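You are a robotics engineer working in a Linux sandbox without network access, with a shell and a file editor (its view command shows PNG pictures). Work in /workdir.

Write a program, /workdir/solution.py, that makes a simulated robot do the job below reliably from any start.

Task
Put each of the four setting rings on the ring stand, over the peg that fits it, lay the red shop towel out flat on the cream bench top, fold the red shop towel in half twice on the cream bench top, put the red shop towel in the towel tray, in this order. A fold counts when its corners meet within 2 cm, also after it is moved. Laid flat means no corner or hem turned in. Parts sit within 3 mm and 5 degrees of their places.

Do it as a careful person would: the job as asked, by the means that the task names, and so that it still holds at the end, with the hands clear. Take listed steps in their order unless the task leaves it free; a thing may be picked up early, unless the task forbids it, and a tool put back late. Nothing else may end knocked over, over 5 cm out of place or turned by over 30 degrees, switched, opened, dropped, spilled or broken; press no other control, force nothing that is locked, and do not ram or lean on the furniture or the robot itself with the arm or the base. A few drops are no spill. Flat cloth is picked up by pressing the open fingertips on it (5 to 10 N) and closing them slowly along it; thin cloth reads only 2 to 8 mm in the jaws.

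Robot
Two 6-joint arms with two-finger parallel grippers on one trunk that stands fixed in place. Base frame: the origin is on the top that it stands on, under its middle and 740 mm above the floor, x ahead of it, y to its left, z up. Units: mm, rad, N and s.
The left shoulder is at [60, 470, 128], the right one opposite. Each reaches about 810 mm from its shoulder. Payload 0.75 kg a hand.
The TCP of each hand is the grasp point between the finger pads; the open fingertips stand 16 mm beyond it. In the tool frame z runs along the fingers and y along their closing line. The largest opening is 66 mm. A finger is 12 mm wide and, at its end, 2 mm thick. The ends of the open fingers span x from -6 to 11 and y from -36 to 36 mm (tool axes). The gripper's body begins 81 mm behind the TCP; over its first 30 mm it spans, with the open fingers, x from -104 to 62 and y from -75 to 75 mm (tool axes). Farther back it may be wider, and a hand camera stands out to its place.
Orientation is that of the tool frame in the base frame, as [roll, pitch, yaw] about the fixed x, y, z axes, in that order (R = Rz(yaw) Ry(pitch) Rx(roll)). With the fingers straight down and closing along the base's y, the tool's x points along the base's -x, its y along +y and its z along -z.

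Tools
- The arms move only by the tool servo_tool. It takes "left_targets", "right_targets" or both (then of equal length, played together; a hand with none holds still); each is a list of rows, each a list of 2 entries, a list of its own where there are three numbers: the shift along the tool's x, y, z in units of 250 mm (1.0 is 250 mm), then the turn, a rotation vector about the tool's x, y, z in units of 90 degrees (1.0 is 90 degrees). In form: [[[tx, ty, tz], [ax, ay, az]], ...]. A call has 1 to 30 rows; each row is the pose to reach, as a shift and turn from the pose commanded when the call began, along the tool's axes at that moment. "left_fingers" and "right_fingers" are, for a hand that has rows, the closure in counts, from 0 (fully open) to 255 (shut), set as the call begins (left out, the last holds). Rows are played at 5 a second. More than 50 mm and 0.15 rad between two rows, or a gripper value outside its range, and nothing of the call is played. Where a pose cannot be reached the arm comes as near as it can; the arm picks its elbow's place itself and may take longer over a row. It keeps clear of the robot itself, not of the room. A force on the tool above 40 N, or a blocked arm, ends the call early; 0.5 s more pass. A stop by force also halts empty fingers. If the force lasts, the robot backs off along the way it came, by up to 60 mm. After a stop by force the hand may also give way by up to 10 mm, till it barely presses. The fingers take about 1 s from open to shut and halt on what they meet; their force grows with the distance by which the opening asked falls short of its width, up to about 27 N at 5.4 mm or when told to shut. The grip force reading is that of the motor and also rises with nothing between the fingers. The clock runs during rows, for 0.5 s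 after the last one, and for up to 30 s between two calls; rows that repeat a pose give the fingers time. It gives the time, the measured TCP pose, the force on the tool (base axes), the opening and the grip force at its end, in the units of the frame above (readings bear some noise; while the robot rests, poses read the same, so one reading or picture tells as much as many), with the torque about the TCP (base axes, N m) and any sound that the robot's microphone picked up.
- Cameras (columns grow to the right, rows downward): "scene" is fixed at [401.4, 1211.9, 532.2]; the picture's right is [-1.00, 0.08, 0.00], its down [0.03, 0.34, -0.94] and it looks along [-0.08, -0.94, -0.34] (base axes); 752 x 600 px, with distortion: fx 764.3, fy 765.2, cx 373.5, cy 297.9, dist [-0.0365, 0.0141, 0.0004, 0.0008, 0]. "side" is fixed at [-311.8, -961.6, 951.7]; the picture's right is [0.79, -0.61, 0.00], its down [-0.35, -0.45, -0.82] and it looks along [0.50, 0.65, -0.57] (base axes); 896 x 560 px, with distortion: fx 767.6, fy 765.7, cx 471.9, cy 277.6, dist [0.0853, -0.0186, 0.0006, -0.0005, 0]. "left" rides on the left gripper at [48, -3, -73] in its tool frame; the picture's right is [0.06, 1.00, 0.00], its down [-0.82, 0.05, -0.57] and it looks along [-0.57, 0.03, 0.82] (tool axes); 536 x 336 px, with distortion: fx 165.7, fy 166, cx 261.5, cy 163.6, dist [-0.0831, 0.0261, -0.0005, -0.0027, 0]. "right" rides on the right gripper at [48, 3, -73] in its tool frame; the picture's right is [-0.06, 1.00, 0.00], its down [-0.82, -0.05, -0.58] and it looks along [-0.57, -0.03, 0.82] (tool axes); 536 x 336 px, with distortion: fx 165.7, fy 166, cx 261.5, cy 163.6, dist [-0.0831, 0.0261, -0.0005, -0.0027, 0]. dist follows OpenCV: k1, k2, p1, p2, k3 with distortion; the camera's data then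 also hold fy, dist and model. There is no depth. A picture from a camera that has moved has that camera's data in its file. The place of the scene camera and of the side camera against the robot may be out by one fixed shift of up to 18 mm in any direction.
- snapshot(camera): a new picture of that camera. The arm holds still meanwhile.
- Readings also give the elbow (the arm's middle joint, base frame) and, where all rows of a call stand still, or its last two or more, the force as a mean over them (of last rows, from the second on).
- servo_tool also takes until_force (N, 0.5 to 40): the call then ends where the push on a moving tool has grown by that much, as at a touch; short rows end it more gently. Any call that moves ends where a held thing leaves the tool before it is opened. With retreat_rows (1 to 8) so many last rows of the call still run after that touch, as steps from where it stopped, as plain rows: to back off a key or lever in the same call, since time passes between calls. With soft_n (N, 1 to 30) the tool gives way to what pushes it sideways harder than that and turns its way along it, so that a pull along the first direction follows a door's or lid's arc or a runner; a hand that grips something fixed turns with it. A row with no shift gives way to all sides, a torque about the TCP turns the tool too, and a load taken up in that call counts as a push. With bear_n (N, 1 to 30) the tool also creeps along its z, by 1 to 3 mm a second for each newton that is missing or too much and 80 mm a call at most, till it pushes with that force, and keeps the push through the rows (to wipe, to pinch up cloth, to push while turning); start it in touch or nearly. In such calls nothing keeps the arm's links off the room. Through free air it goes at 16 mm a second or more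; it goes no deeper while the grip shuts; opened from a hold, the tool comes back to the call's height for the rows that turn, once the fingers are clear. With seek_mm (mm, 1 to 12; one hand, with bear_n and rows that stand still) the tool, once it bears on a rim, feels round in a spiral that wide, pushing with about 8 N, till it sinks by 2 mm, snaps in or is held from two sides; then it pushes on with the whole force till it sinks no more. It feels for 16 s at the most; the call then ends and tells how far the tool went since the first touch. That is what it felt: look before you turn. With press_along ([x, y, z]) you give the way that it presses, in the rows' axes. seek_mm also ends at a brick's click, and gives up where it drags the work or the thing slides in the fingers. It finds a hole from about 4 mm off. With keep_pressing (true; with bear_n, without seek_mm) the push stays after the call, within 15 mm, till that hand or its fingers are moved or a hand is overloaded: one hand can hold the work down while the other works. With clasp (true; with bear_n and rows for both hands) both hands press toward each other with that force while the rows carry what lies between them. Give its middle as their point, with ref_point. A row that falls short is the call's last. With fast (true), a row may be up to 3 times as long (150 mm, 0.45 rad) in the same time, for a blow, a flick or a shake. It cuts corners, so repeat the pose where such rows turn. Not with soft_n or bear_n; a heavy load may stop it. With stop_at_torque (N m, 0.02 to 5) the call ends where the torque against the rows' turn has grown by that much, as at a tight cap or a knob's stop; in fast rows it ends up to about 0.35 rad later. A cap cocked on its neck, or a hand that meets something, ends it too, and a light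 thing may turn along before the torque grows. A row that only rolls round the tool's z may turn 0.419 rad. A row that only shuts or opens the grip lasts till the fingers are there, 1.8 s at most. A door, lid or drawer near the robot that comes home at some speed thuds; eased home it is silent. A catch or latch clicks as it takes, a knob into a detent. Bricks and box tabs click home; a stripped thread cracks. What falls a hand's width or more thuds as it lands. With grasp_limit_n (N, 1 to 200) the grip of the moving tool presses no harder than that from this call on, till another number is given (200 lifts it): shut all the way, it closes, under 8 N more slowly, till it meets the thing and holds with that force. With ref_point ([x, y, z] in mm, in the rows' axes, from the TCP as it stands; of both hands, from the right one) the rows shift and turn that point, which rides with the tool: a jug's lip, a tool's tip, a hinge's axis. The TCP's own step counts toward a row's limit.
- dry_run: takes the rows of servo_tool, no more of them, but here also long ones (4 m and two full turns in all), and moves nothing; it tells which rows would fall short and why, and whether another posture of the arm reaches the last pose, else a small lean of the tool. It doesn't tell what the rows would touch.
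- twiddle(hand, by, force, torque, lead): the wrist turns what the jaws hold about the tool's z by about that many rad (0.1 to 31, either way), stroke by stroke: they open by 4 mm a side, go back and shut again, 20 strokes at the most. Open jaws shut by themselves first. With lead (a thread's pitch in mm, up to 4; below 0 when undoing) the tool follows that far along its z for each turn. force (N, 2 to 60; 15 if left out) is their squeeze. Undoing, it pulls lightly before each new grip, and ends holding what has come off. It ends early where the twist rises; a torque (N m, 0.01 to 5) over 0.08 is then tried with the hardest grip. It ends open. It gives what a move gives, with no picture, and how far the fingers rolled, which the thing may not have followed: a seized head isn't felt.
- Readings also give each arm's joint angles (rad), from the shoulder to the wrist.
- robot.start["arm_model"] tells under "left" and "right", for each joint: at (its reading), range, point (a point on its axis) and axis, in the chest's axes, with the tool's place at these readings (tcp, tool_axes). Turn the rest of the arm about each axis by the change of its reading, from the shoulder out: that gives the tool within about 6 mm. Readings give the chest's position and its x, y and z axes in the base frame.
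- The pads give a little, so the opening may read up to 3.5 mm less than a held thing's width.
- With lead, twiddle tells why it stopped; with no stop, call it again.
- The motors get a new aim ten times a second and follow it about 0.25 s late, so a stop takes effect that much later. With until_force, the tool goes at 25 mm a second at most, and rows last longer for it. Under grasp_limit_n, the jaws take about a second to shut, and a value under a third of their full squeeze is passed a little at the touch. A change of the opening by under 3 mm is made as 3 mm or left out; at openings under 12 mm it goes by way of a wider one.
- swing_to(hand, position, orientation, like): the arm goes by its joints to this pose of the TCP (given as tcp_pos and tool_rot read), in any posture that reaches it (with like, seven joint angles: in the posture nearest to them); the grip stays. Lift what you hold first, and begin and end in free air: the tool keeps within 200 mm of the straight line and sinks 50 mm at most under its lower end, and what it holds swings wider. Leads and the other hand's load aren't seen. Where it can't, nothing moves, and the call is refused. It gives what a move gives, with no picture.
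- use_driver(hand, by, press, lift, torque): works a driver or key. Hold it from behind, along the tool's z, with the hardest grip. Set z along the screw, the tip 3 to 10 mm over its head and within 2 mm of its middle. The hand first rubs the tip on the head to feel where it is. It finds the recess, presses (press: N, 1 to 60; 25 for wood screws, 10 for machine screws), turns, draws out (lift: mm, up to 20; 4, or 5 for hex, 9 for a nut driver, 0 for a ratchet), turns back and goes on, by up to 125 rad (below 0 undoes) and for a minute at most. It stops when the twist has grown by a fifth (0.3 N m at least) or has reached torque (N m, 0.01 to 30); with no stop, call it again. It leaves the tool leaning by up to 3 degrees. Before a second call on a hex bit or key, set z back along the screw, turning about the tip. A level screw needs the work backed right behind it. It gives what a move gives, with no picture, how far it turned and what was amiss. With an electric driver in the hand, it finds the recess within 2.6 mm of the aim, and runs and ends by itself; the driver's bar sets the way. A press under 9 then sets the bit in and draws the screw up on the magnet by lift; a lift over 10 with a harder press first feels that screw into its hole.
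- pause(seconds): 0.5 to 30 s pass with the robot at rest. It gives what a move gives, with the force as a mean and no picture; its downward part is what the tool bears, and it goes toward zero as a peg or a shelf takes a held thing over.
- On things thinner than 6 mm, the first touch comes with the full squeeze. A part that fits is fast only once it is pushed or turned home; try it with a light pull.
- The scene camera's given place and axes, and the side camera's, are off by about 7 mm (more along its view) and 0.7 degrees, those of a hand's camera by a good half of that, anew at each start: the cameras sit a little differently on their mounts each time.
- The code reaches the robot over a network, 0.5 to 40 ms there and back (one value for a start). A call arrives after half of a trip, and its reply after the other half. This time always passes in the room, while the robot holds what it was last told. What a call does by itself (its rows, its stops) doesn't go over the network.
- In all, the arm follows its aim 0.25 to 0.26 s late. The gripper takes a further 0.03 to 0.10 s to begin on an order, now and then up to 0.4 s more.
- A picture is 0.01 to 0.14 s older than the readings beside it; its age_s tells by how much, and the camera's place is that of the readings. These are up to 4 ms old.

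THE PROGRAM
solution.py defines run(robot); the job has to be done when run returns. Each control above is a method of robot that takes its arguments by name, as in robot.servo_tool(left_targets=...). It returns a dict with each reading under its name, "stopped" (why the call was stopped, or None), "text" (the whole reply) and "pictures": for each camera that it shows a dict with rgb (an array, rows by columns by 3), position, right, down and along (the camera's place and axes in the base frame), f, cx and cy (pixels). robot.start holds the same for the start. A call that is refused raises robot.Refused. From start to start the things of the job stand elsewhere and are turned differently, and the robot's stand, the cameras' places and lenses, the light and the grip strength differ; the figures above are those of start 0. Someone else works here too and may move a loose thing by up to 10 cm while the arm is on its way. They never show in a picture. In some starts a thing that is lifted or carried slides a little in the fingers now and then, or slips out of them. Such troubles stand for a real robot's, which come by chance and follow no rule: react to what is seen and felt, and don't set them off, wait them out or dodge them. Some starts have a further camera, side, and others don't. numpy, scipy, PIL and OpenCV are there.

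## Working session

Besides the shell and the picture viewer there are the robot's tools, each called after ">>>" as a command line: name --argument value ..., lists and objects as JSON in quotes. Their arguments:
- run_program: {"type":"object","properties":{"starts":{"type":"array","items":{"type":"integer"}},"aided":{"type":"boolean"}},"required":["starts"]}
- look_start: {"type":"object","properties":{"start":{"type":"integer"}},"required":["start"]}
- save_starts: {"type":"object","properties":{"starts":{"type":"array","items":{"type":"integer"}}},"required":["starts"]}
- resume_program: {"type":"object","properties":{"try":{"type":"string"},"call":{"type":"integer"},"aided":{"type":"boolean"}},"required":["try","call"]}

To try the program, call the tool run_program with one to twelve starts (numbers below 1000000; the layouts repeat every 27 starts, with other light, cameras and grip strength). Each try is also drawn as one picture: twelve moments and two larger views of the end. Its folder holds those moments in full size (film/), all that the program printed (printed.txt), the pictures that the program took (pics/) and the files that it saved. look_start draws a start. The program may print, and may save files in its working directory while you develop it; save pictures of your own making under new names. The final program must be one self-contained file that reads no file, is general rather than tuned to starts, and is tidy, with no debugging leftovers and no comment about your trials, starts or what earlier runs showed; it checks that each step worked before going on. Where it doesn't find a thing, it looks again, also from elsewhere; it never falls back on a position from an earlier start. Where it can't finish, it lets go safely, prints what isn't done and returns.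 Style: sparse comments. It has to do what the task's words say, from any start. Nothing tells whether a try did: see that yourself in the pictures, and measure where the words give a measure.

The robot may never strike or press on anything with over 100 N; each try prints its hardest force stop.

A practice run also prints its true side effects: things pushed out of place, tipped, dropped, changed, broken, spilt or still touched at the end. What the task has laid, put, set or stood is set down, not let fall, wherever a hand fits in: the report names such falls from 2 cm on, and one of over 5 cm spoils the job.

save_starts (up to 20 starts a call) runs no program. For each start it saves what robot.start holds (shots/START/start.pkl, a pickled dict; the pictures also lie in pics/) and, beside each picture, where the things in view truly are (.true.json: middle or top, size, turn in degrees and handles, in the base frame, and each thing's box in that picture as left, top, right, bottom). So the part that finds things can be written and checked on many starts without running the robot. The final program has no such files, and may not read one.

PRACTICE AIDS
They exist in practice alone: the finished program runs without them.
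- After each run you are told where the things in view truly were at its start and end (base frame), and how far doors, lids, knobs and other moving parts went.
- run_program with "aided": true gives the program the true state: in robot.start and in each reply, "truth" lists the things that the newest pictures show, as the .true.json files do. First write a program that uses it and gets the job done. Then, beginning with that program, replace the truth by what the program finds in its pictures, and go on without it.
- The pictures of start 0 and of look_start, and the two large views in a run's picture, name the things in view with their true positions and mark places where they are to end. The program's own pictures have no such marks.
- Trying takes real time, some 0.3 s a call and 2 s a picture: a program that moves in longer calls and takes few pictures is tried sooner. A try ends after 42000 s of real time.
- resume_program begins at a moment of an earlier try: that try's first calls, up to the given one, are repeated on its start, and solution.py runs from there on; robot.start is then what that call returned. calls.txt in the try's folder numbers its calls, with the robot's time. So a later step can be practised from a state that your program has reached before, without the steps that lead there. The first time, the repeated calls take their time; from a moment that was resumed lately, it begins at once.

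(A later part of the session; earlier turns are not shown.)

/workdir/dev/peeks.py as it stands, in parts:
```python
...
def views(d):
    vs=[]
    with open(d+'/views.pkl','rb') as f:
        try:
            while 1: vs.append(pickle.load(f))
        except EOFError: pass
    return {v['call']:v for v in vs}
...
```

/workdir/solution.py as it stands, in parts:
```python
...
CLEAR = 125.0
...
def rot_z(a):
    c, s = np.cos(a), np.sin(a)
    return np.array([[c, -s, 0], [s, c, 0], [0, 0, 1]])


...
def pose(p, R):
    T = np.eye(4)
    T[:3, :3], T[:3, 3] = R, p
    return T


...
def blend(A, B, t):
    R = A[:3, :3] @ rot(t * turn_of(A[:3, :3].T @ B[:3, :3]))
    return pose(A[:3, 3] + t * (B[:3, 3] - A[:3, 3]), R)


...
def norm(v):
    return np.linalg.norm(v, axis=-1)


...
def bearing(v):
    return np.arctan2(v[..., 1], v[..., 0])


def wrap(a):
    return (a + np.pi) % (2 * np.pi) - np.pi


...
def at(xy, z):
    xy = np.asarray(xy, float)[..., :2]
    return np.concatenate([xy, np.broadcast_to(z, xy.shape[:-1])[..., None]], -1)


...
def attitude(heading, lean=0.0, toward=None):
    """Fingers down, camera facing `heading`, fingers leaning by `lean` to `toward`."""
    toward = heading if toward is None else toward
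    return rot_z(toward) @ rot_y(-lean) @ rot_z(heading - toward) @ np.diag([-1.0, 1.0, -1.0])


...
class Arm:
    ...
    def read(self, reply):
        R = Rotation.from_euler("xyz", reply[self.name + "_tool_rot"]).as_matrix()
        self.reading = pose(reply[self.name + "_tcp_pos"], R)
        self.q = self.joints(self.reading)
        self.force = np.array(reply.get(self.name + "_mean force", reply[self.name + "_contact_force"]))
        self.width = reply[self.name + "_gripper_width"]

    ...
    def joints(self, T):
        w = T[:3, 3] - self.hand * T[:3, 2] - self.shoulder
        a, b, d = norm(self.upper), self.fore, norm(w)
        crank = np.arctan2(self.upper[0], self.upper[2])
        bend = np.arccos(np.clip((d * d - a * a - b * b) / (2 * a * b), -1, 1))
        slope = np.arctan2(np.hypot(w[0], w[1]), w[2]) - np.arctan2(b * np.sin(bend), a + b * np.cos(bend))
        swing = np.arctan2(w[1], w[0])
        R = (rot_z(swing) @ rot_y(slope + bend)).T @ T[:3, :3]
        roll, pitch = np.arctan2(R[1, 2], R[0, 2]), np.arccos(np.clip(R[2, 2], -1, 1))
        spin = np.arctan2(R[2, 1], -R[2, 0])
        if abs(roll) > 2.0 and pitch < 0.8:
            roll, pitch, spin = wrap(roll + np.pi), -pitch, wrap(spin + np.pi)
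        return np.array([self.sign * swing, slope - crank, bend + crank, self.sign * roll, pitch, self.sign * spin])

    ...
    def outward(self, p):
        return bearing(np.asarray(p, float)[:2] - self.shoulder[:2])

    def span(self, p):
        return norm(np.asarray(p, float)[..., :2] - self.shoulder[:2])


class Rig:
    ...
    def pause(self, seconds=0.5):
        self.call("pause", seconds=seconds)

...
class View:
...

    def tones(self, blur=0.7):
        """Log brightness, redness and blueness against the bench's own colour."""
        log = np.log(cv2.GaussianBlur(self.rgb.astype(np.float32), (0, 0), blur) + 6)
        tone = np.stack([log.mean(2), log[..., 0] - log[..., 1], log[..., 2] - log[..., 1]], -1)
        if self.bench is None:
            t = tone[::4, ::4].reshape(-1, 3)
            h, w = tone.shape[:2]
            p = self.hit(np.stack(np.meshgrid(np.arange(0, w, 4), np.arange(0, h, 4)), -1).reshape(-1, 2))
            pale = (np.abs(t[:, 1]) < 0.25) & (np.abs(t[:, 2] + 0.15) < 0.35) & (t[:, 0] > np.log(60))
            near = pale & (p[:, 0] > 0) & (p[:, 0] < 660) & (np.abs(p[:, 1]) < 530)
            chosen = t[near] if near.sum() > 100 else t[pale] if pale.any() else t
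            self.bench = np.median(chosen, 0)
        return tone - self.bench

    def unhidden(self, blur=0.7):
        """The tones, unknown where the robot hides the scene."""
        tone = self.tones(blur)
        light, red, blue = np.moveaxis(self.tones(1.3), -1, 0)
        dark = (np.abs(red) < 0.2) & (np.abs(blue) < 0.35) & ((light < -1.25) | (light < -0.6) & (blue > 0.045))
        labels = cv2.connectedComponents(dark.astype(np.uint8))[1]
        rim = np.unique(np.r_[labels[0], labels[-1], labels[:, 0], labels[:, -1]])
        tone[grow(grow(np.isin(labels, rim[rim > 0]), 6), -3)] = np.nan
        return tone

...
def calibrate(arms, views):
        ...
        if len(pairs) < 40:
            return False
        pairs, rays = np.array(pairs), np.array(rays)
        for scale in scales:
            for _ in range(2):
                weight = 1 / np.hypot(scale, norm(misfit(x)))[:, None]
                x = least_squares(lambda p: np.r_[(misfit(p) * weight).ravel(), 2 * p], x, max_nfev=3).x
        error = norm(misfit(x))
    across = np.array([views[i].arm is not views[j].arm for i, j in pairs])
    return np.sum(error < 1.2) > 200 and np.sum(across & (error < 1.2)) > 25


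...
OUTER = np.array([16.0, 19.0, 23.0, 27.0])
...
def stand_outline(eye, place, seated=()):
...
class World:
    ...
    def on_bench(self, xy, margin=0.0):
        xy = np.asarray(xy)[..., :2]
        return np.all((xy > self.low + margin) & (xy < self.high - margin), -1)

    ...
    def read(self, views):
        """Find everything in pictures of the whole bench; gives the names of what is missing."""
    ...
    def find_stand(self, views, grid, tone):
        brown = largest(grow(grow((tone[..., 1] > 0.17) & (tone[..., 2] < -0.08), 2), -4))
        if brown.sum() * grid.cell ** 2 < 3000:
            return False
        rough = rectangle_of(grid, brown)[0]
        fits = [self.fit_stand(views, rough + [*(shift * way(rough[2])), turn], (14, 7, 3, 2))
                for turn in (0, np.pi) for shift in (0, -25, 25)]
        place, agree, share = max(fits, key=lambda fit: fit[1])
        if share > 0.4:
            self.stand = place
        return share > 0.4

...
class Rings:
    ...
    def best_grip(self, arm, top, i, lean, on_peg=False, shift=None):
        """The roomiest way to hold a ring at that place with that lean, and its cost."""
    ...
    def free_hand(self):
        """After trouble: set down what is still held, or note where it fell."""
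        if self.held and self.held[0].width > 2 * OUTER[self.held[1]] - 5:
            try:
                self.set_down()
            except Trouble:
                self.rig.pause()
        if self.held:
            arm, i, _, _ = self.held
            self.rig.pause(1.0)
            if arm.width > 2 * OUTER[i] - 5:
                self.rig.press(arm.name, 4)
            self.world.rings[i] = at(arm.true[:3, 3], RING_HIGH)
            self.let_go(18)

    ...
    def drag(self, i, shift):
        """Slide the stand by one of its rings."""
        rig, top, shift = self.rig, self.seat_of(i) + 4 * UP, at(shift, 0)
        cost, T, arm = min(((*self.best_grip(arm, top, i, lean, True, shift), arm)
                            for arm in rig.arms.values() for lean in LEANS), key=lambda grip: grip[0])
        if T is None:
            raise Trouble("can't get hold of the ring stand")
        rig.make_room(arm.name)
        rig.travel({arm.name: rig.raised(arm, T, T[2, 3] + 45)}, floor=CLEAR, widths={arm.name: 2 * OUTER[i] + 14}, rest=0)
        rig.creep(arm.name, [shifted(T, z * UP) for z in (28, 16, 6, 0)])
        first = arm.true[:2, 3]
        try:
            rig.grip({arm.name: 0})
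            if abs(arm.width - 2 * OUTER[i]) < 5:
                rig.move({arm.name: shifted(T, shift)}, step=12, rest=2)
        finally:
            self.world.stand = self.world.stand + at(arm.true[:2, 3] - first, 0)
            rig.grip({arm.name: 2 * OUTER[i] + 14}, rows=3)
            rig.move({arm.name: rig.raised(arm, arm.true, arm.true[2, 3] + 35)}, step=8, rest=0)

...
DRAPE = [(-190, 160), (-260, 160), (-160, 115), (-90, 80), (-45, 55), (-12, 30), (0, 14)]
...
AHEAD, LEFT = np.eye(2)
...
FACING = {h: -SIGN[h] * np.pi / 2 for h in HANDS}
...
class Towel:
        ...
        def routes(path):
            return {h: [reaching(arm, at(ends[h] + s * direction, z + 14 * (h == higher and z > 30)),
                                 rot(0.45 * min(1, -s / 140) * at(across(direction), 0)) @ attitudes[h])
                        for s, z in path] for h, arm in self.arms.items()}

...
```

```bash
cd /workdir && sed -n 1620,2100p solution.py
```

```text
        if not all(least <= self.arms[h].width <= most for h in poses):
            self.bear(opening, force, 4)
            self.withdraw(poses)
            raise Missed("the fingers didn't catch the towel")
        for h in poses:
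            rig.get_in_step(h, shifted(poses[h], 14 * UP))

    def withdraw(self, hands):
        self.held -= set(hands)
        rig, goals = self.rig, {}
        for h in hands:
            T = self.arms[h].true
            clear = shifted(T, 45 * unit(UP - T[:3, 2]))
            goals[h] = [rig.raised(self.arms[h], T, clear[2, 3]) if not self.arms[h].reaches(clear) else clear]
        rig.move(goals, step=10, rest=0)
        if len(goals) == 2:
            rig.move({h: self.aside(h, g[0]) for h, g in goals.items()}, rest=0)

    def release(self, hands, width=24.0):
        self.rig.grip({h: width for h in hands}, rows=3)
        self.withdraw(hands)

    def lowest(self, hand, xy, R):
        """How far down the fingertips can go there."""
        return next((z for z in (14.0, 35.0) if self.room(reaching(self.arms[hand], at(xy, z), R), 40) > 12), 58.0)

    def last_held(self, shape):
        return np.mean([self.arms[h].true[:2, 3] for h in self.held], 0) if self.held else shape.centre

    def let_go(self):
        """After trouble: lower what is still held and open both hands."""
        hands, goals = sorted(self.held), {}
        for h in hands:
            arm, point = self.arms[h], tip_of(self.arms[h].true)
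            R = attitude(bearing(-arm.true[:2, 0]))
            goals[h] = reaching(arm, at(point, min(point[2], self.lowest(h, point, R))), R)
        for step in (lambda: self.rig.move(goals, step=20), lambda: self.release(hands, 40)) if hands else ():
            try:
                step()
            except Trouble as trouble:
                self.rig.pause()
        self.held = set()

    def sweep(self, origins, attitudes, direction, path, step=20.0):
        """Carry the hands in step through distances along a direction and heights."""
        path = list(path)
        self.rig.move({h: [reaching(self.arms[h], at(p + s * direction, z), attitudes[h]) for s, z in path]
                       for h, p in origins.items()}, step=step)

    def abreast(self, x, apart):
        return {h: np.array([x, self.place[1] + SIGN[h] * apart / 2]) for h in HANDS}

    def lift_route(self, hand, goals, height, R, turn=0.0):
        """Up and over to the goals, the hands keeping their distance; this one turns so far and ends in attitude R."""
        arm = self.arms[hand]
        first = np.mean([tip_of(self.arms[h].true)[:2] for h in goals], 0)
        last, start = np.mean(list(goals.values()), 0), tip_of(arm.true)
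        spoke, unturned = start[:2] - first, pose(0, rot_z(-turn) @ R)
        swing = wrap(bearing(goals[hand] - last) - bearing(spoke))
        return [reaching(arm, at(first + t * (last - first) + rot_z(t * swing)[:2, :2] @ spoke, max(start[2], z * height)),
                         rot_z(t * turn) @ blend(arm.true, unturned, t)[:3, :3])
                for t, z in ((0.02, 0.25), (0.15, 0.55), (0.3, 0.75), (0.45, 0.87), (0.6, 0.94), (0.8, 0.98), (1, 1))]

    def hoist(self, origins, direction, path, turn):
        """Lift to the start of a path, turning the hands as nearly by `turn` as the rest of it allows."""
        starts = {h: p + path[0][0] * direction for h, p in origins.items()}
        choices = {h: [] for h in starts}
        for h, off, lean in itertools.product(starts, np.arange(-21, 22) * 0.3, (0.0, 0.3, 0.55)):
            arm = self.arms[h]
            if abs(turn + off) > 4.8:
                continue
            R = attitude(bearing(-arm.true[:2, 0]) + turn + off, lean, FACING[h])
            route = self.lift_route(h, starts, path[0][1], R, turn + off)
            route += [reaching(arm, at(origins[h] + s * direction, max(z, 58)), R) for s, z in path[1:]]
            if arm.can_follow([arm.true] + route[1:]) and min(self.room(T, 10) for T in route[1:]) > 8:
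                twist = abs(off) if len(starts) == 2 else abs(wrap(off)) + 0.05 * abs(turn + off)
                choices[h].append((twist + lean, R, route))
        for choice in sorted(itertools.product(*choices.values()), key=lambda c: sum(hand[0] for hand in c))[:400]:
            costs, attitudes, routes = zip(*choice)
            if len(routes) == 1 or min(map(hand_gap, *routes)) > 12:
                self.rig.move({h: route[:1 - len(path)] for h, route in zip(starts, routes)}, step=25)
                return dict(zip(starts, attitudes))
        raise Trouble("no room to lift the towel")

    def between(self):
        return tip_of(self.arms["left"].true) - tip_of(self.arms["right"].true)

    def hoist_abreast(self, x, direction, path):
        """Lift with both hands, the line between them along y; gives their attitudes and their distance."""
        apart, turn = norm(self.between()), wrap(np.pi / 2 - bearing(self.between()))
        return self.hoist(self.abreast(x, apart), direction, path, turn), apart

    def fling(self, ends, attitudes, direction, path, low=None):
        """Land the towel with a swing, as a hem that comes straight down tucks under; then draw it out."""
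        self.rig.pause(1.0)
        self.rig.follow({h: [self.arms[h].joints(reaching(self.arms[h], at(p + s * direction, z), attitudes[h]))
                             for s, z in path[1:]] for h, p in ends.items()}, fast=True)
        low = low or max(self.lowest(h, ends[h], attitudes[h]) for h in ends)
        self.sweep(ends, attitudes, direction, [(-20, max(low, 36)), (0, low)], 25)

    def stretch(self):
        """Draw the hands apart until the towel is taut between them."""
        for _ in range(8):
            before = norm(self.between())
            if before > 300:
                break
            self.rig.move({h: shifted(arm.true, at(12 * SIGN[h] * LEFT, 0)) for h, arm in self.arms.items()}, step=6)
            if norm(self.between()) - before < 19.5:
                break
        return norm(self.between()) - 4

    def smooth_off(self, width, direction):
        """Open on the bench, which flattens the pinch, and draw the slack out from behind it."""
        opening = {h: width + 2 for h in HANDS}
        self.bear({h: 0 for h in HANDS}, 5, 5)
        self.bear(opening, 5, 5)
        self.bear(opening, 4, 6, {h: 26 * direction + 5 * SIGN[h] * LEFT for h in HANDS})
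        self.withdraw(HANDS)

    # ---- spreading

    def tip_grips(self, hand, shape, tip, attempt, toward=None):
        """Ways to pinch the hem beside a tip; after two misses, with one finger on the bench."""
        for turn, (extra, ear) in itertools.product((1, -1), enumerate((EAR, EAR + 22, EAR + 52))):
            width = 44 + 10 * (attempt % 2)
            depth, spot, out = shape.beside(tip, turn, ear + width / 2 - 22, width)
            if attempt % 4 < 2:
                cost, T = self.single_pinch(hand, spot, bearing(out), width, (0.0, 0.25, -0.25))
            else:
                cost, T = self.single_pinch(hand, spot + 6 * out, bearing(across(out)), width, (0.0, 0.4, -0.4))
            cost += 1.5 * extra + 0.2 * max(9 - depth, 0) + (0 if toward is None else 0.015 * norm(spot - toward))
            if T is not None:
                yield cost, hand, T, width, out

    def take(self, grips):
        """Pinch in the best of these ways; gives the hand and the way out of the cloth there."""
        grips = list(grips)
        if not grips:
            raise Trouble("the towel is out of reach")
        _, hand, T, width, out = min(grips, key=lambda grip: grip[0])
        if not self.held:
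            self.park([OTHER[hand]])
        self.gather({hand: T}, width, 8, high=6)
        return hand, out

    def take_outermost(self, shape, attempt):
        tips = [shape.extreme(direction) for direction in compass(12)]
        return self.take((cost - 0.04 * norm(tip - shape.centre), *grip)
                         for tip in tips for h in HANDS for cost, *grip in self.tip_grips(h, shape, tip, attempt))

    def trail(self, hand, out):
        """Let the towel hang from one hand and draw it out along the bench, so that a corner comes last."""
        end = {hand: self.abreast(FAR, 90.0)[hand]}
        attitudes = self.hoist(end, AHEAD, swing(380) + [(0, 0)], -bearing(out))
        self.fling(end, attitudes, AHEAD, swing(380))

    def draw_out(self, hand):
        """Raise a trailed towel that has buckled and lay it down at its full length."""
        end, path = {hand: self.abreast(FAR, 90.0)[hand]}, [(-300, 330), (-170, 230), (-20, 50), (0, 20)]
        self.sweep(end, self.hoist(end, AHEAD, path, 0.0), AHEAD, path[1:], 35)

    def unfurl(self, shape, attempt):
        """Hang the towel by two opposite corners and lay it down again, its hems trailing."""
        holder, out = self.take_outermost(shape, attempt)
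        self.trail(holder, out)
        free = OTHER[holder]
        for attempt in range(4):
            shape = self.look(self.place + [60, 0], [free], 190, within=FAR - 130)
            if not attempt and shape.extreme(-AHEAD)[0] > FAR - 235:
                self.park([free])
                self.draw_out(holder)
                shape = self.look(self.place + [60, 0], [free], 190, within=FAR - 130)
            try:
                self.take(self.tip_grips(free, shape, shape.extreme(-AHEAD), attempt, self.arms[holder].true[:2, 3]))
                break
            except Missed:
                if attempt == 3:
                    raise
        attitudes, _ = self.hoist_abreast(470.0, AHEAD, swing(230) + [(0, 0)])
        apart = self.stretch()
        self.fling(self.abreast(470.0, apart), attitudes, AHEAD, swing(230))
        self.release(HANDS, 40)

    def hem_grips(self, shape, suspect, width, inset, ear):
        """Poses near both ends of what looks most like a hem, and its way out."""
        def merit(hem):
            return min(hem.length, SIDE) - 3 * hem.bow - 20 * hem.out @ suspect + 20 * abs(hem.out[0])

        for hem in sorted(shape.straights(), key=merit, reverse=True):
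            spots = np.array([hem.point(s, inset) for s in np.linspace(ear, hem.length - ear, 80)])
            spots = spots[shape.depth(spots - width / 2 * hem.out) > 12]
            poses = self.pair_pinch(spots[0], spots[-1], width) if len(spots) > 50 else None
            if poses is not None:
                return poses, hem.out
        return None, None

    def lay_by_hem(self, poses, out, width, inset, over):
        """Lift the towel by one hem and draw it out along x, turned over if asked; gives the way it went."""
        self.gather(poses, width, 8)
        direction = AHEAD * np.sign(across(-out if over else out) @ self.between()[:2])
        end, path = 512.0 if direction[0] > 0 else 155.0, swing(SIDE - inset - 15)
        attitudes, apart = self.hoist_abreast(end, direction, path + [(0, 0)])
        self.fling(self.abreast(end, apart), attitudes, direction, path, 9)
        if over:
            self.release(HANDS, 30)
        else:
            self.smooth_off(width, direction)
        return direction

    def fingertip(self, hand, start, slide, heading, width, turns):
        """A pose at `start` from which the hand can slide that far."""
        end = max(start, start + slide, key=lambda p: norm(p - self.place))
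        T = self.single_pinch(hand, end, heading, width, turns)[1]
        if T is None:
            raise Trouble("a corner of the towel is out of reach")
        return shifted(T, at(start - end, 0))

    def uncurl(self, shape, k):
        """One finger holds while the other strokes a corner open; half a pinch then bends its crease back."""
        corner, out, lack = shape.ear(k)
        hand, width = HANDS[int(corner[1] < shape.centre[1])], np.clip(2 * lack + 2, 38, OPEN)
        tilt, half = 2.1 / width * at(across(out), 0), width / 2
        T = self.fingertip(hand, corner - (width + 10) * out, half * out, bearing(across(out)), width, (0.0, 0.2, -0.2))
        self.hover({hand: tip_pose(tip_of(T), rot(-tilt) @ T[:3, :3])}, 0, 4)
        self.bear({hand: 0}, 5, 6)
        self.bear({hand: width}, 5, 7, {hand: (half + 3) * out})
        view, spot = self.rig.look(hand), tip_of(self.arms[hand].true)[:2] + (half - 5) * out
        if is_red(view.sample(view.tones(), at(spot, 1))):
            self.bear({hand: width}, 7, 3, turn=1.1 * tilt)
            self.bear({hand: width - 30}, 7, 4, {hand: -15 * out})
            self.bear({hand: width}, 5, 4, {hand: 20 * out})
        self.withdraw([hand])
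        return shape.centre

    def square(self, shape):
        """Slide two opposite corners to where they belong."""
        middle = shape.corners.mean(0)
        centre, outs = np.clip(middle, self.place - [25, 12], self.place + [110, 25]), np.sign(shape.corners - middle)
        slides = centre + (SIDE / 2 + 2) * outs - shape.corners
        spots = shape.corners - 24 * unit(shape.corners - middle)
        k = np.sum((slides * outs).reshape(2, 2, 2), (0, 2)).argmax()
        ends = dict(zip(HANDS, sorted((k, k + 2), key=lambda j: -outs[j, 1])))
        self.hover({h: self.fingertip(h, spots[j], slides[j], self.arms[h].outward(spots[j]), 0, (0, 0.4, -0.4, 0.8, -0.8))
                    for h, j in ends.items()}, 0, 4)
        shut, rows = dict.fromkeys(HANDS, 0), int(norm(slides[[k, k + 2]]).max() / 7) + 3
        self.bear(shut, 5, 6)
        self.bear(shut, 5, rows, {h: slides[j] + 4 * unit(slides[j]) for h, j in ends.items()})
        return centre

    def tidy(self, shape, doubled):
        """Open the corners, but for those of a doubled hem, and square up; gives the outline and whether it lies flat."""
        stroked, squared = {}, 0
        while True:
            shape = self.look_closely(shape)
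            blunt, ways = shape.blunt(), np.sign(shape.corners - shape.centre)
            curled = [k for k in np.argsort(-blunt)
                      if ways[k] @ doubled <= 0 and SHARP - 1.5 < blunt[k] < stroked.get(tuple(ways[k]), np.inf) - 2]
            flat = blunt.max() < SHARP and shape.area > 1 and shape.is_folded(0)
            neat = flat and abs(shape.skew()) < 4.5 and abs(shape.side(AHEAD).out[1]) < 0.045
            if curled:
                stroked[tuple(ways[curled[0]])] = blunt[curled[0]]
                centre = self.uncurl(shape, curled[0])
            elif neat or squared == 3 or doubled.any() or shape.area < 0.93 or blunt.max() > SHARP + 1.5:
                return shape, flat
            else:
                squared += 1
                centre = self.square(shape)
            shape = self.find(centre)

    def spread(self, shape):
        """Gives the towel's outline once it lies flat."""
        suspect, over, laid, misses, stalls, best = np.zeros(2), False, 0, 0, 0, 0.0
        while self.rig.time < PATIENCE:
            try:
                if (shape.area > (0.85 if over else 0.94 if laid else 0.98) and not misses
                        and abs(shape.side(AHEAD).out[1]) < 0.35):
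                    shape, flat = self.tidy(shape, over * suspect)
                    if flat:
                        return shape
                    if laid and shape.blunt().max() > SHARP:
                        suspect = 2 * unit(shape.corners[shape.blunt().argmax()] - shape.centre)
                stalls, best = (0, shape.area) if shape.area > best + 0.04 else (stalls + (misses not in (1, 2)), best)
                width = 38 + 6 * min(misses, 2)
                inset, poses = width / 2 + 4, None
                if shape.area > 0.45 and stalls < (9 if shape.area > 0.75 else 1):
                    poses, out = self.hem_grips(shape, (1 + 3 * over) * suspect, width, inset, 20 + 7 * (misses % 3))
                if np.mean(self.over_tray(shape.inside) > 0) > 0.2:
                    self.fetch(shape)
                    centre, best = self.place + [140, 0], 0.0
                elif poses is not None:
                    # what has curled under does so again, unless the towel is turned over
                    turn = shape.area > 0.8 and laid > (shape.area < 0.92)
                    suspect, over = self.lay_by_hem(poses, out, width, inset, turn), turn
                    laid = 0 if over else 1 + laid * (shape.area > 0.8)
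                    centre = self.place + [60 + 75 * suspect[0], 0]
                else:
                    self.unfurl(shape, misses)
                    suspect, over, laid, centre, best = AHEAD, False, 0, self.place + [100, 0], 0.0
                misses = 0
            except Trouble as trouble:
                misses += 1
                centre = self.last_held(shape)
                self.let_go()
            shape = self.inspect(centre, 0)
        raise Trouble("the towel doesn't lie flat")

    # ---- folding

    def pinch_fold(self, ends, width, force, high, least, first=None):
        poses = self.pair_pinch(*ends, np.max(width), first)
        if poses is None:
            raise Trouble("the fold line is out of reach")
        self.gather(poses, width, force, high, least, 7.2)
        return poses

    def grip_deeper(self, hand, poses):
        """Raise a ridge and take it again lower down, so that the inner layer is held too."""
        self.rig.move({h: shifted(T, 24 * UP) for h, T in poses.items()}, step=10)
        for width, height in ((30, 10), (38, 3)):
            self.rig.grip({hand: width}, rows=2)
            self.rig.move({hand: shifted(poses[hand], height * UP)}, step=8)
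            self.rig.grip({hand: 0}, rows=2)
            if self.arms[hand].width > 3.42:
                break
        if min(arm.width for arm in self.arms.values()) < 1.5:
            raise Missed("the fingers didn't catch the fold")

    def land_fold(self, ends, attitudes, direction, higher=None):
        """Swing a hanging fold out behind and lay it down, the fingers pointing along it."""
        def routes(path):
            return {h: [reaching(arm, at(ends[h] + s * direction, z + 14 * (h == higher and z > 30)),
                                 rot(0.45 * min(1, -s / 140) * at(across(direction), 0)) @ attitudes[h])
                        for s, z in path] for h, arm in self.arms.items()}

        self.rig.move(routes(DRAPE[:1]), step=18)
        self.rig.pause(0.7)
        self.rig.follow({h: list(map(self.arms[h].joints, route)) for h, route in routes(DRAPE[1:-2]).items()}, fast=True)
        self.rig.move(routes(DRAPE[-2:]), step=18)
        self.release(HANDS)

    def first_fold(self, shape, misses):
        self.pinch_fold([shape.side(d * LEFT).middle(16) - 2 * AHEAD for d in (1, -1)], 44 + 2 * misses, 8 + misses, 3, 1.0)
        attitudes, apart = self.hoist_abreast(358.0, AHEAD, DRAPE)
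        self.land_fold(self.abreast(358.0, apart), attitudes, AHEAD)
        return self.place + 10 * AHEAD

    def second_fold(self, shape, misses):
        hand, other, edge, crease = self.tray_hand, OTHER[self.tray_hand], shape.side(-AHEAD), shape.side(AHEAD)
        direction = unit(edge.point(edge.length - 25, 0) - edge.point(25, 0))
        inward, near = across(direction), edge.middle(21) - 4 * direction
        far = near + inward * ((crease.middle(10) - near) @ inward)
        widths = np.array([46 if h == hand else 48 for h in HANDS])
        poses = self.pinch_fold((near, far), widths + misses, 8 + misses, 4, 1.5, hand)
        self.grip_deeper(hand, poses)
        starts, attitudes = {hand: near, other: far + 5 * inward}, {h: T[:3, :3] for h, T in poses.items()}
        self.rig.move({h: [reaching(self.arms[h], at(p, z + 14 * (h == other)), attitudes[h]) for z in (40, 100, 165)]
                       for h, p in starts.items()}, step=18)
        travel = ((self.place - near) @ direction + 30) * direction
        self.land_fold({h: p + travel for h, p in starts.items()}, attitudes, direction, other)
        return shape.centre + travel - 75 * direction

    # ---- the tray

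    def check_tray(self):
        rig, world, hand = self.rig, self.world, self.tray_hand
        rig.make_room(hand)
        rig.travel({hand: look_pose(self.arms[hand], at(world.tray, 0), 230)}, floor=CLEAR, widths={hand: OPEN})
        place, agree, share = fit_outline([rig.look(hand)], tray_outline, world.tray, (5, 5, 0.1), (14, 7, 3))
        if agree > 15 and share > 0.4:
            world.tray = place
        elif "tray" in look_around(rig, world):
            raise Lost("can't find the towel tray")

    def over_tray(self, xy):
        """How far inside the tray's rim."""
        return -box_gap(at(xy, 0), self.world.tray, TRAY_HALF, 1e3)

    def stow(self, shape, misses):
        """Take the folded towel by its last crease and draw it over the rim into the tray."""
        self.check_tray()
        hand, tray, crease, width = self.tray_hand, self.world.tray, shape.side(-LEFT), 28 + 5 * misses
        T = self.single_pinch(hand, crease.middle(3 + 4 * misses), bearing(crease.along), width)[1]
        if T is None:
            raise Trouble("the folded towel is out of reach")
        # a narrow bite with the outer finger on the bench doesn't pull the top layer back
        first = tip_of(T)[:2]
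        self.gather({hand: tip_pose(at(first, 0), rot((0.25, 0.1, 0, 0)[misses] * at(crease.along, 0)) @ T[:3, :3])}, width, 7, 6)
        direction = max(way(tray[2] + np.arange(4) * np.pi / 2), key=lambda d: d @ crease.out)
        R = rot_z(bearing(direction) - bearing(crease.out)) @ attitude(bearing(-T[:2, 0]))
        rim = tray[:2] - (TRAY_HALF[0] + 25) * direction
        self.rig.move({hand: [reaching(self.arms[hand], at(first + t * (rim - first), z), blend(T, pose(0, R), t)[:3, :3])
                              for t, z in ((0.2, 45), (0.6, 68), (1, 75))]}, step=14)
        self.sweep({hand: tray[:2]}, {hand: R}, direction, [(-20, 75), (26, 50), (68, 20)], 14)
        self.release([hand])
        return tray[:2]

    def fetch(self, shape):
        """Take the towel off the tray again."""
        hand, inside = self.tray_hand, self.over_tray(shape.inside)
        best = np.minimum(shape.depth(shape.inside[::9]), np.abs(inside[::9]) - 20).argmax()
        spot = shape.inside[::9][best]
        heading = self.arms[hand].outward(spot)
        self.park([OTHER[hand]])
        self.gather({hand: reaching(self.arms[hand], at(spot, 4), attitude(heading))}, 50, 9, 14)
        self.trail(hand, AHEAD)
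        self.release([hand], 40)

    # ---- step by step

    def inspect(self, centre, folds):
        if self.over_tray(centre) > -30:
            self.park([OTHER[self.tray_hand]])
            return self.find(centre, hands=[self.tray_hand], back=-45, z=9)
        return self.find(centre, back=195, height=170, z=5) if folds >= 2 else self.find(centre)

    def finish(self):
        """After each step the outline tells whether to go on, to try again or to begin anew."""
        shape, misses = self.search(), 0
        while self.rig.time < PATIENCE + 500:
            if self.folds is None:
                shape, self.folds, misses = self.spread(shape), 0, 0
            try:
                centre = (self.first_fold, self.second_fold, self.stow)[self.folds](shape, misses)
                aim, misses = self.folds + 1, misses + 1
            except Trouble as trouble:
                centre = self.last_held(shape)
                aim, misses = self.folds, misses + 1
                self.let_go()
            shape = self.inspect(centre, aim)
            inside = self.over_tray(shape.rim)
            if self.folds == 2 and shape.is_folded(2) and inside.min() > 0:
                self.stowed = True
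                return
            if self.folds < 2 and aim > self.folds and shape.is_folded(aim):
                gaping = aim == 2 and shape.rise(shape.side(LEFT)) > 11
                self.folds, misses = None if gaping else aim, 0
            elif misses > 3 or inside.max() > 0 or not shape.is_folded(self.folds):
                self.folds = None
        raise Trouble("the towel doesn't stay neatly folded")


# ---------------------------------------------------------------- the job

def get_bearings(rig, world):
    for rise in (0, -40, 30):
        views = survey(rig, rise)
        if calibrate(rig.arms, views):
            missing = world.read(views)
            if not {"bench", "tray", "stand"} & set(missing):
                return
    raise Trouble("can't make out the bench, the ring stand and the towel tray")


def left_undone(world, towel):
    steps = [("the %s ring on its peg" % name, i in world.seated) for i, name in enumerate(RINGS)]
    steps += [("the towel laid flat", towel.folds is not None), ("the towel folded twice", towel.folds == 2),
              ("the towel in the tray", towel.stowed)]
    return [step for step, done in steps if not done]


def run(robot):
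    rig = Rig(robot)
    world = World(rig.arms)
    rings, towel = Rings(rig, world), Towel(rig, world)

    def work():
        get_bearings(rig, world)
        rings.seat_all()
        rings.move_aside(at(towel.place - [10, 0], 0), np.array([280, 235]))
        towel.finish()

    for step in (work, rings.free_hand, towel.let_go, rings.put_back, lambda: towel.park(HANDS)):
        try:
            step()
        except Trouble as trouble:
            print("Stopped:", trouble)
    undone = left_undone(world, towel)
    print("Not done: " + ", ".join(undone) if undone else "Done.")
```

```bash
cd /workdir && cat dev/build.py; python3 -m pyflakes solution.py 2>&1 | head; python3 - <<'E'
import ast,re,collections
src=open('solution.py').read(); t=ast.parse(src)
names=collections.Counter(re.findall(r'[A-Za-z_]\w*',src))
for n in ast.walk(t):
    if isinstance(n,(ast.FunctionDef,ast.ClassDef)) and names[n.name]<2: print('unused def',n.name,n.lineno)
for n in t.body:
    if isinstance(n,ast.Assign):
        for m in ast.walk(n.targets[0]):
            if isinstance(m,ast.Name) and names[m.id]<2: print('unused const',m.id)
top={n.name for n in t.body if isinstance(n,(ast.FunctionDef,ast.ClassDef))}
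for f in ast.walk(t):
    if isinstance(f,ast.FunctionDef):
        st={m.id for m in ast.walk(f) if isinstance(m,ast.Name) and isinstance(m.ctx,ast.Store)}|{a.arg for a in f.args.args}|{h.name for h in ast.walk(f) if isinstance(h,ast.ExceptHandler) and h.name}
        ld={m.id for m in ast.walk(f) if isinstance(m,ast.Name) and isinstance(m.ctx,ast.Load)}
        u=st-ld-{'_','self'}
        if u: print('unused local',f.name,f.lineno,u)
        if st&top: print('shadow',f.name,f.lineno,st&top)
print(max(len(l) for l in src.splitlines()), sum(len(l)>120 for l in src.splitlines()))
E
grep -n "#" solution.py | grep -v -- "----"
```

```text
import sys,glob,re
final='--final' in sys.argv
extra=[a for a in sys.argv[1:] if not a.startswith('--')]
src=''.join(open(f).read() for f in sorted(glob.glob('/workdir/src/[a-y]_*.py')))
if final:
    src=''.join(l for l in src.splitlines(True) if '#DBG' not in l)
    src=src.rstrip()+'\n'
else:
    src=src.replace('import itertools\n',"import sys; sys.path.insert(0,'/workdir/dev')\nfrom dbg import *\nimport itertools\n",1)
    open('/workdir/dev/sol.py','w').write(src)
    for e in extra: src+='\n'+open(e).read()
open('/workdir/solution.py','w').write(src)
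python3.13: No module named pyflakes
shadow calibrate 584 {'across'}
shadow joints 174 {'swing'}
shadow tones 464 {'blur'}
shadow unhidden 478 {'blur'}
unused local outline 763 {'eye'}
unused local find_stand 933 {'agree'}
unused local drag 1231 {'cost'}
unused local slide_stand 1264 {'trouble'}
unused local let_go 1649 {'trouble'}
shadow lift_route 1672 {'swing'}
unused local hoist 1683 {'costs'}
unused local spread 1889 {'trouble'}
unused local finish 2035 {'trouble'}
130 12
538:# TCP (y as for the left arm), heading, lean and the way of the lean
640:        # the mount as given, freed from the readings' noise
1432:# middle and half size of the parts of a hand, in its tool frame
1462:# distances and heights that swing a hanging fold out and bring it down with its lower end dragging
1609:        # a soft arm creeps outward as it presses
1910:                    # what has curled under does so again, unless the towel is turned over
2004:        # a narrow bite with the outer finger on the bench doesn't pull the top layer back
```

```bash
cd /workdir && python3 - <<'E'
import re
s=open('solution.py').read()
def sub(a,b,n=1):
    global s
    assert s.count(a)==n,(a,s.count(a))
    s=s.replace(a,b)
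sub('''    across = np.array([views[i].arm is not views[j].arm for i, j in pairs])
    return np.sum(error < 1.2) > 200 and np.sum(across & (error < 1.2)) > 25''',
'''    both_arms = np.array([views[i].arm is not views[j].arm for i, j in pairs])
    return np.sum(error < 1.2) > 200 and np.sum(both_arms & (error < 1.2)) > 25''')
sub('''        swing = np.arctan2(w[1], w[0])
        R = (rot_z(swing) @''','''        yaw = np.arctan2(w[1], w[0])
        R = (rot_z(yaw) @''')
sub('[self.sign * swing, slope','[self.sign * yaw, slope')
sub('def tones(self, blur=0.7):','def tones(self, sigma=0.7):')
sub('(0, 0), blur) + 6)','(0, 0), sigma) + 6)')
sub('def unhidden(self, blur=0.7):','def unhidden(self, sigma=0.7):')
sub('tone = self.tones(blur)','tone = self.tones(sigma)')
sub('place, agree, share = max(fits, key','place, _, share = max(fits, key')
sub('''        cost, T, arm = min(((*self.best_grip(arm, top, i, lean, True, shift), arm)
                            for arm''','''        _, T, arm = min(((*self.best_grip(arm, top, i, lean, True, shift), arm)
                         for arm''')
sub('''            except Trouble as trouble:
                self.rig.pause()''','''            except Trouble:
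                self.rig.pause()''',2)
sub('''            except Trouble as trouble:
                misses += 1''','''            except Trouble:
                misses += 1''')
sub('''            except Trouble as trouble:
                centre = self.last_held''','''            except Trouble:
                centre = self.last_held''')
sub('swing = wrap(bearing(goals[hand] - last)','arc = wrap(bearing(goals[hand] - last)')
sub('rot_z(t * swing)','rot_z(t * arc)')
sub('costs, attitudes, routes = zip(*choice)','_, attitudes, routes = zip(*choice)')
assert 'blur=' not in s
open('solution.py','w').write(s)
for i,l in enumerate(s.splitlines(),1):
    if len(l)>120: print(i,len(l),l)
E
grep -n "as trouble" -A2 solution.py; python3 -c "import solution"
```

```text
947 123         return fit_outline(near, lambda eye, p: stand_outline(eye, p, self.seated), place, (5, 5, 0.1), reaches, hide, 0.9)
1239 123         rig.travel({arm.name: rig.raised(arm, T, T[2, 3] + 45)}, floor=CLEAR, widths={arm.name: 2 * OUTER[i] + 14}, rest=0)
1261 128         cost += 1e4 * ~world.on_bench(swept[:, -1], 10).all(1) + 3 * np.maximum(span - max(590, span[norm(shifts).argmin()]), 0)
1398 122         return np.all((np.sort(lengths) > low) & (np.sort(lengths) < high)) and max(lacks, strays) < (11, 12.5, 11)[folds]
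1525 123             self.rig.move({h: reaching(self.arms[h], at(p, 115), attitude(FACING[h], -0.1)) for h, p in spots.items()}, 42)
1679 121         return [reaching(arm, at(first + t * (last - first) + rot_z(t * arc)[:2, :2] @ spoke, max(start[2], z * height)),
1862 123         self.hover({h: self.fingertip(h, spots[j], slides[j], self.arms[h].outward(spots[j]), 0, (0, 0.4, -0.4, 0.8, -0.8))
1870 122         """Open the corners, but for those of a doubled hem, and square up; gives the outline and whether it lies flat."""
1956 122         self.rig.follow({h: list(map(self.arms[h].joints, route)) for h, route in routes(DRAPE[1:-2]).items()}, fast=True)
1961 124         self.pinch_fold([shape.side(d * LEFT).middle(16) - 2 * AHEAD for d in (1, -1)], 44 + 2 * misses, 8 + misses, 3, 1.0)
2006 130         self.gather({hand: tip_pose(at(first, 0), rot((0.25, 0.1, 0, 0)[misses] * at(crease.along, 0)) @ T[:3, :3])}, width, 7, 6)
2010 122         self.rig.move({hand: [reaching(self.arms[hand], at(first + t * (rim - first), z), blend(T, pose(0, R), t)[:3, :3])
1223:            except Trouble as trouble:
1224-                self.free_hand()
1225-                stale = isinstance(trouble, Lost)
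--
2094:        except Trouble as trouble:
2095-            print("Stopped:", trouble)
2096-    undone = left_undone(world, towel)
```

```bash
cd /workdir && python3 - <<'E'
import ast
s=s0=open('solution.py').read()
def brk(a,b,indent):
    global s
    assert s.count(a+' '+b)==1,(a,b)
    s=s.replace(a+' '+b,a+'\n'+' '*indent+b)
def sub(a,b):
    global s
    assert s.count(a)==1,a
    s=s.replace(a,b)
brk('stand_outline(eye, p, self.seated),','place, (5, 5, 0.1)',27)
brk('T[2, 3] + 45)}, floor=CLEAR,','widths={arm.name: 2 * OUTER[i] + 14}',19)
sub('''cost += 1e4 * ~world.on_bench(swept[:, -1], 10).all(1) + 3 * np.maximum(span - max(590, span[norm(shifts).argmin()]), 0)''',
'''cost += (1e4 * ~world.on_bench(swept[:, -1], 10).all(1)
                 + 3 * np.maximum(span - max(590, span[norm(shifts).argmin()]), 0))''')
sub('''return np.all((np.sort(lengths) > low) & (np.sort(lengths) < high)) and max(lacks, strays) < (11, 12.5, 11)[folds]''',
'''return (np.all((np.sort(lengths) > low) & (np.sort(lengths) < high))
                and max(lacks, strays) < (11, 12.5, 11)[folds])''')
brk('attitude(FACING[h], -0.1))','for h, p in spots.items()}, 42)',27)
brk('rot_z(t * arc)[:2, :2] @ spoke,','max(start[2], z * height))',33)
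brk('self.arms[h].outward(spots[j]),','0, (0, 0.4, -0.4, 0.8, -0.8))',38)
brk('list(map(self.arms[h].joints, route))','for h, route in routes(DRAPE[1:-2])',25)
brk('- 2 * AHEAD for d in (1, -1)],','44 + 2 * misses',24)
brk('at(crease.along, 0)) @ T[:3, :3])},','width, 7, 6)',20)
brk('at(first + t * (rim - first), z),','blend(T, pose(0, R), t)',39)
assert ast.dump(ast.parse(s))==ast.dump(ast.parse(s0))
sub('"""Open the corners, but for those of a doubled hem, and square up; gives the outline and whether it lies flat."""',
    '"""Open the corners, except a doubled hem\'s, and square up; gives the outline and whether it lies flat."""')
open('solution.py','w').write(s)
print(max(map(len,s.splitlines())))
E
python3 -c "import solution"; diff <(python3 -c "import ast;print(ast.unparse(ast.parse(open('solution.py').read())))") <(python3 -c "import ast;print(ast.unparse(ast.parse(open('final169.py.txt').read())))") | cut -c1-170; cp solution.py final170.py.txt; rm -rf __pycache__
```

```text
120
148,149c148,149
<         yaw = np.arctan2(w[1], w[0])
<         R = (rot_z(yaw) @ rot_y(slope + bend)).T @ T[:3, :3]
---
>         swing = np.arctan2(w[1], w[0])
>         R = (rot_z(swing) @ rot_y(slope + bend)).T @ T[:3, :3]
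154c154
<         return np.array([self.sign * yaw, slope - crank, bend + crank, self.sign * roll, pitch, self.sign * spin])
---
>         return np.array([self.sign * swing, slope - crank, bend + crank, self.sign * roll, pitch, self.sign * spin])
424c424
<     def tones(self, sigma=0.7):
---
>     def tones(self, blur=0.7):
426c426
<         log = np.log(cv2.GaussianBlur(self.rgb.astype(np.float32), (0, 0), sigma) + 6)
---
>         log = np.log(cv2.GaussianBlur(self.rgb.astype(np.float32), (0, 0), blur) + 6)
438c438
<     def unhidden(self, sigma=0.7):
---
>     def unhidden(self, blur=0.7):
440c440
<         tone = self.tones(sigma)
---
>         tone = self.tones(blur)
563,564c563,564
<     both_arms = np.array([views[i].arm is not views[j].arm for i, j in pairs])
<     return np.sum(error < 1.2) > 200 and np.sum(both_arms & (error < 1.2)) > 25
---
>     across = np.array([views[i].arm is not views[j].arm for i, j in pairs])
>     return np.sum(error < 1.2) > 200 and np.sum(across & (error < 1.2)) > 25
850c850
<         place, _, share = max(fits, key=lambda fit: fit[1])
---
>         place, agree, share = max(fits, key=lambda fit: fit[1])
1130c1130
<         _, T, arm = min(((*self.best_grip(arm, top, i, lean, True, shift), arm) for arm in rig.arms.values() for lean in LEANS), key=lambda grip: grip[0])
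---
>         cost, T, arm = min(((*self.best_grip(arm, top, i, lean, True, shift), arm) for arm in rig.arms.values() for lean in LEANS), key=lambda grip: grip[0])
1170c1170
<             except Trouble:
---
>             except Trouble as trouble:
1516c1516
<             except Trouble:
---
>             except Trouble as trouble:
1534,1535c1534,1535
<         arc = wrap(bearing(goals[hand] - last) - bearing(spoke))
<         return [reaching(arm, at(first + t * (last - first) + rot_z(t * arc)[:2, :2] @ spoke, max(start[2], z * height)), rot_z(t * turn) @ blend(arm.true, unturned, t)
---
>         swing = wrap(bearing(goals[hand] - last) - bearing(spoke))
>         return [reaching(arm, at(first + t * (last - first) + rot_z(t * swing)[:2, :2] @ spoke, max(start[2], z * height)), rot_z(t * turn) @ blend(arm.true, unturned, 
1552c1552
<             _, attitudes, routes = zip(*choice)
---
>             costs, attitudes, routes = zip(*choice)
1719c1719
<         """Open the corners, except a doubled hem's, and square up; gives the outline and whether it lies flat."""
---
>         """Open the corners, but for those of a doubled hem, and square up; gives the outline and whether it lies flat."""
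1765c1765
<             except Trouble:
---
>             except Trouble as trouble:
1879c1879
<             except Trouble:
---
>             except Trouble as trouble:
```

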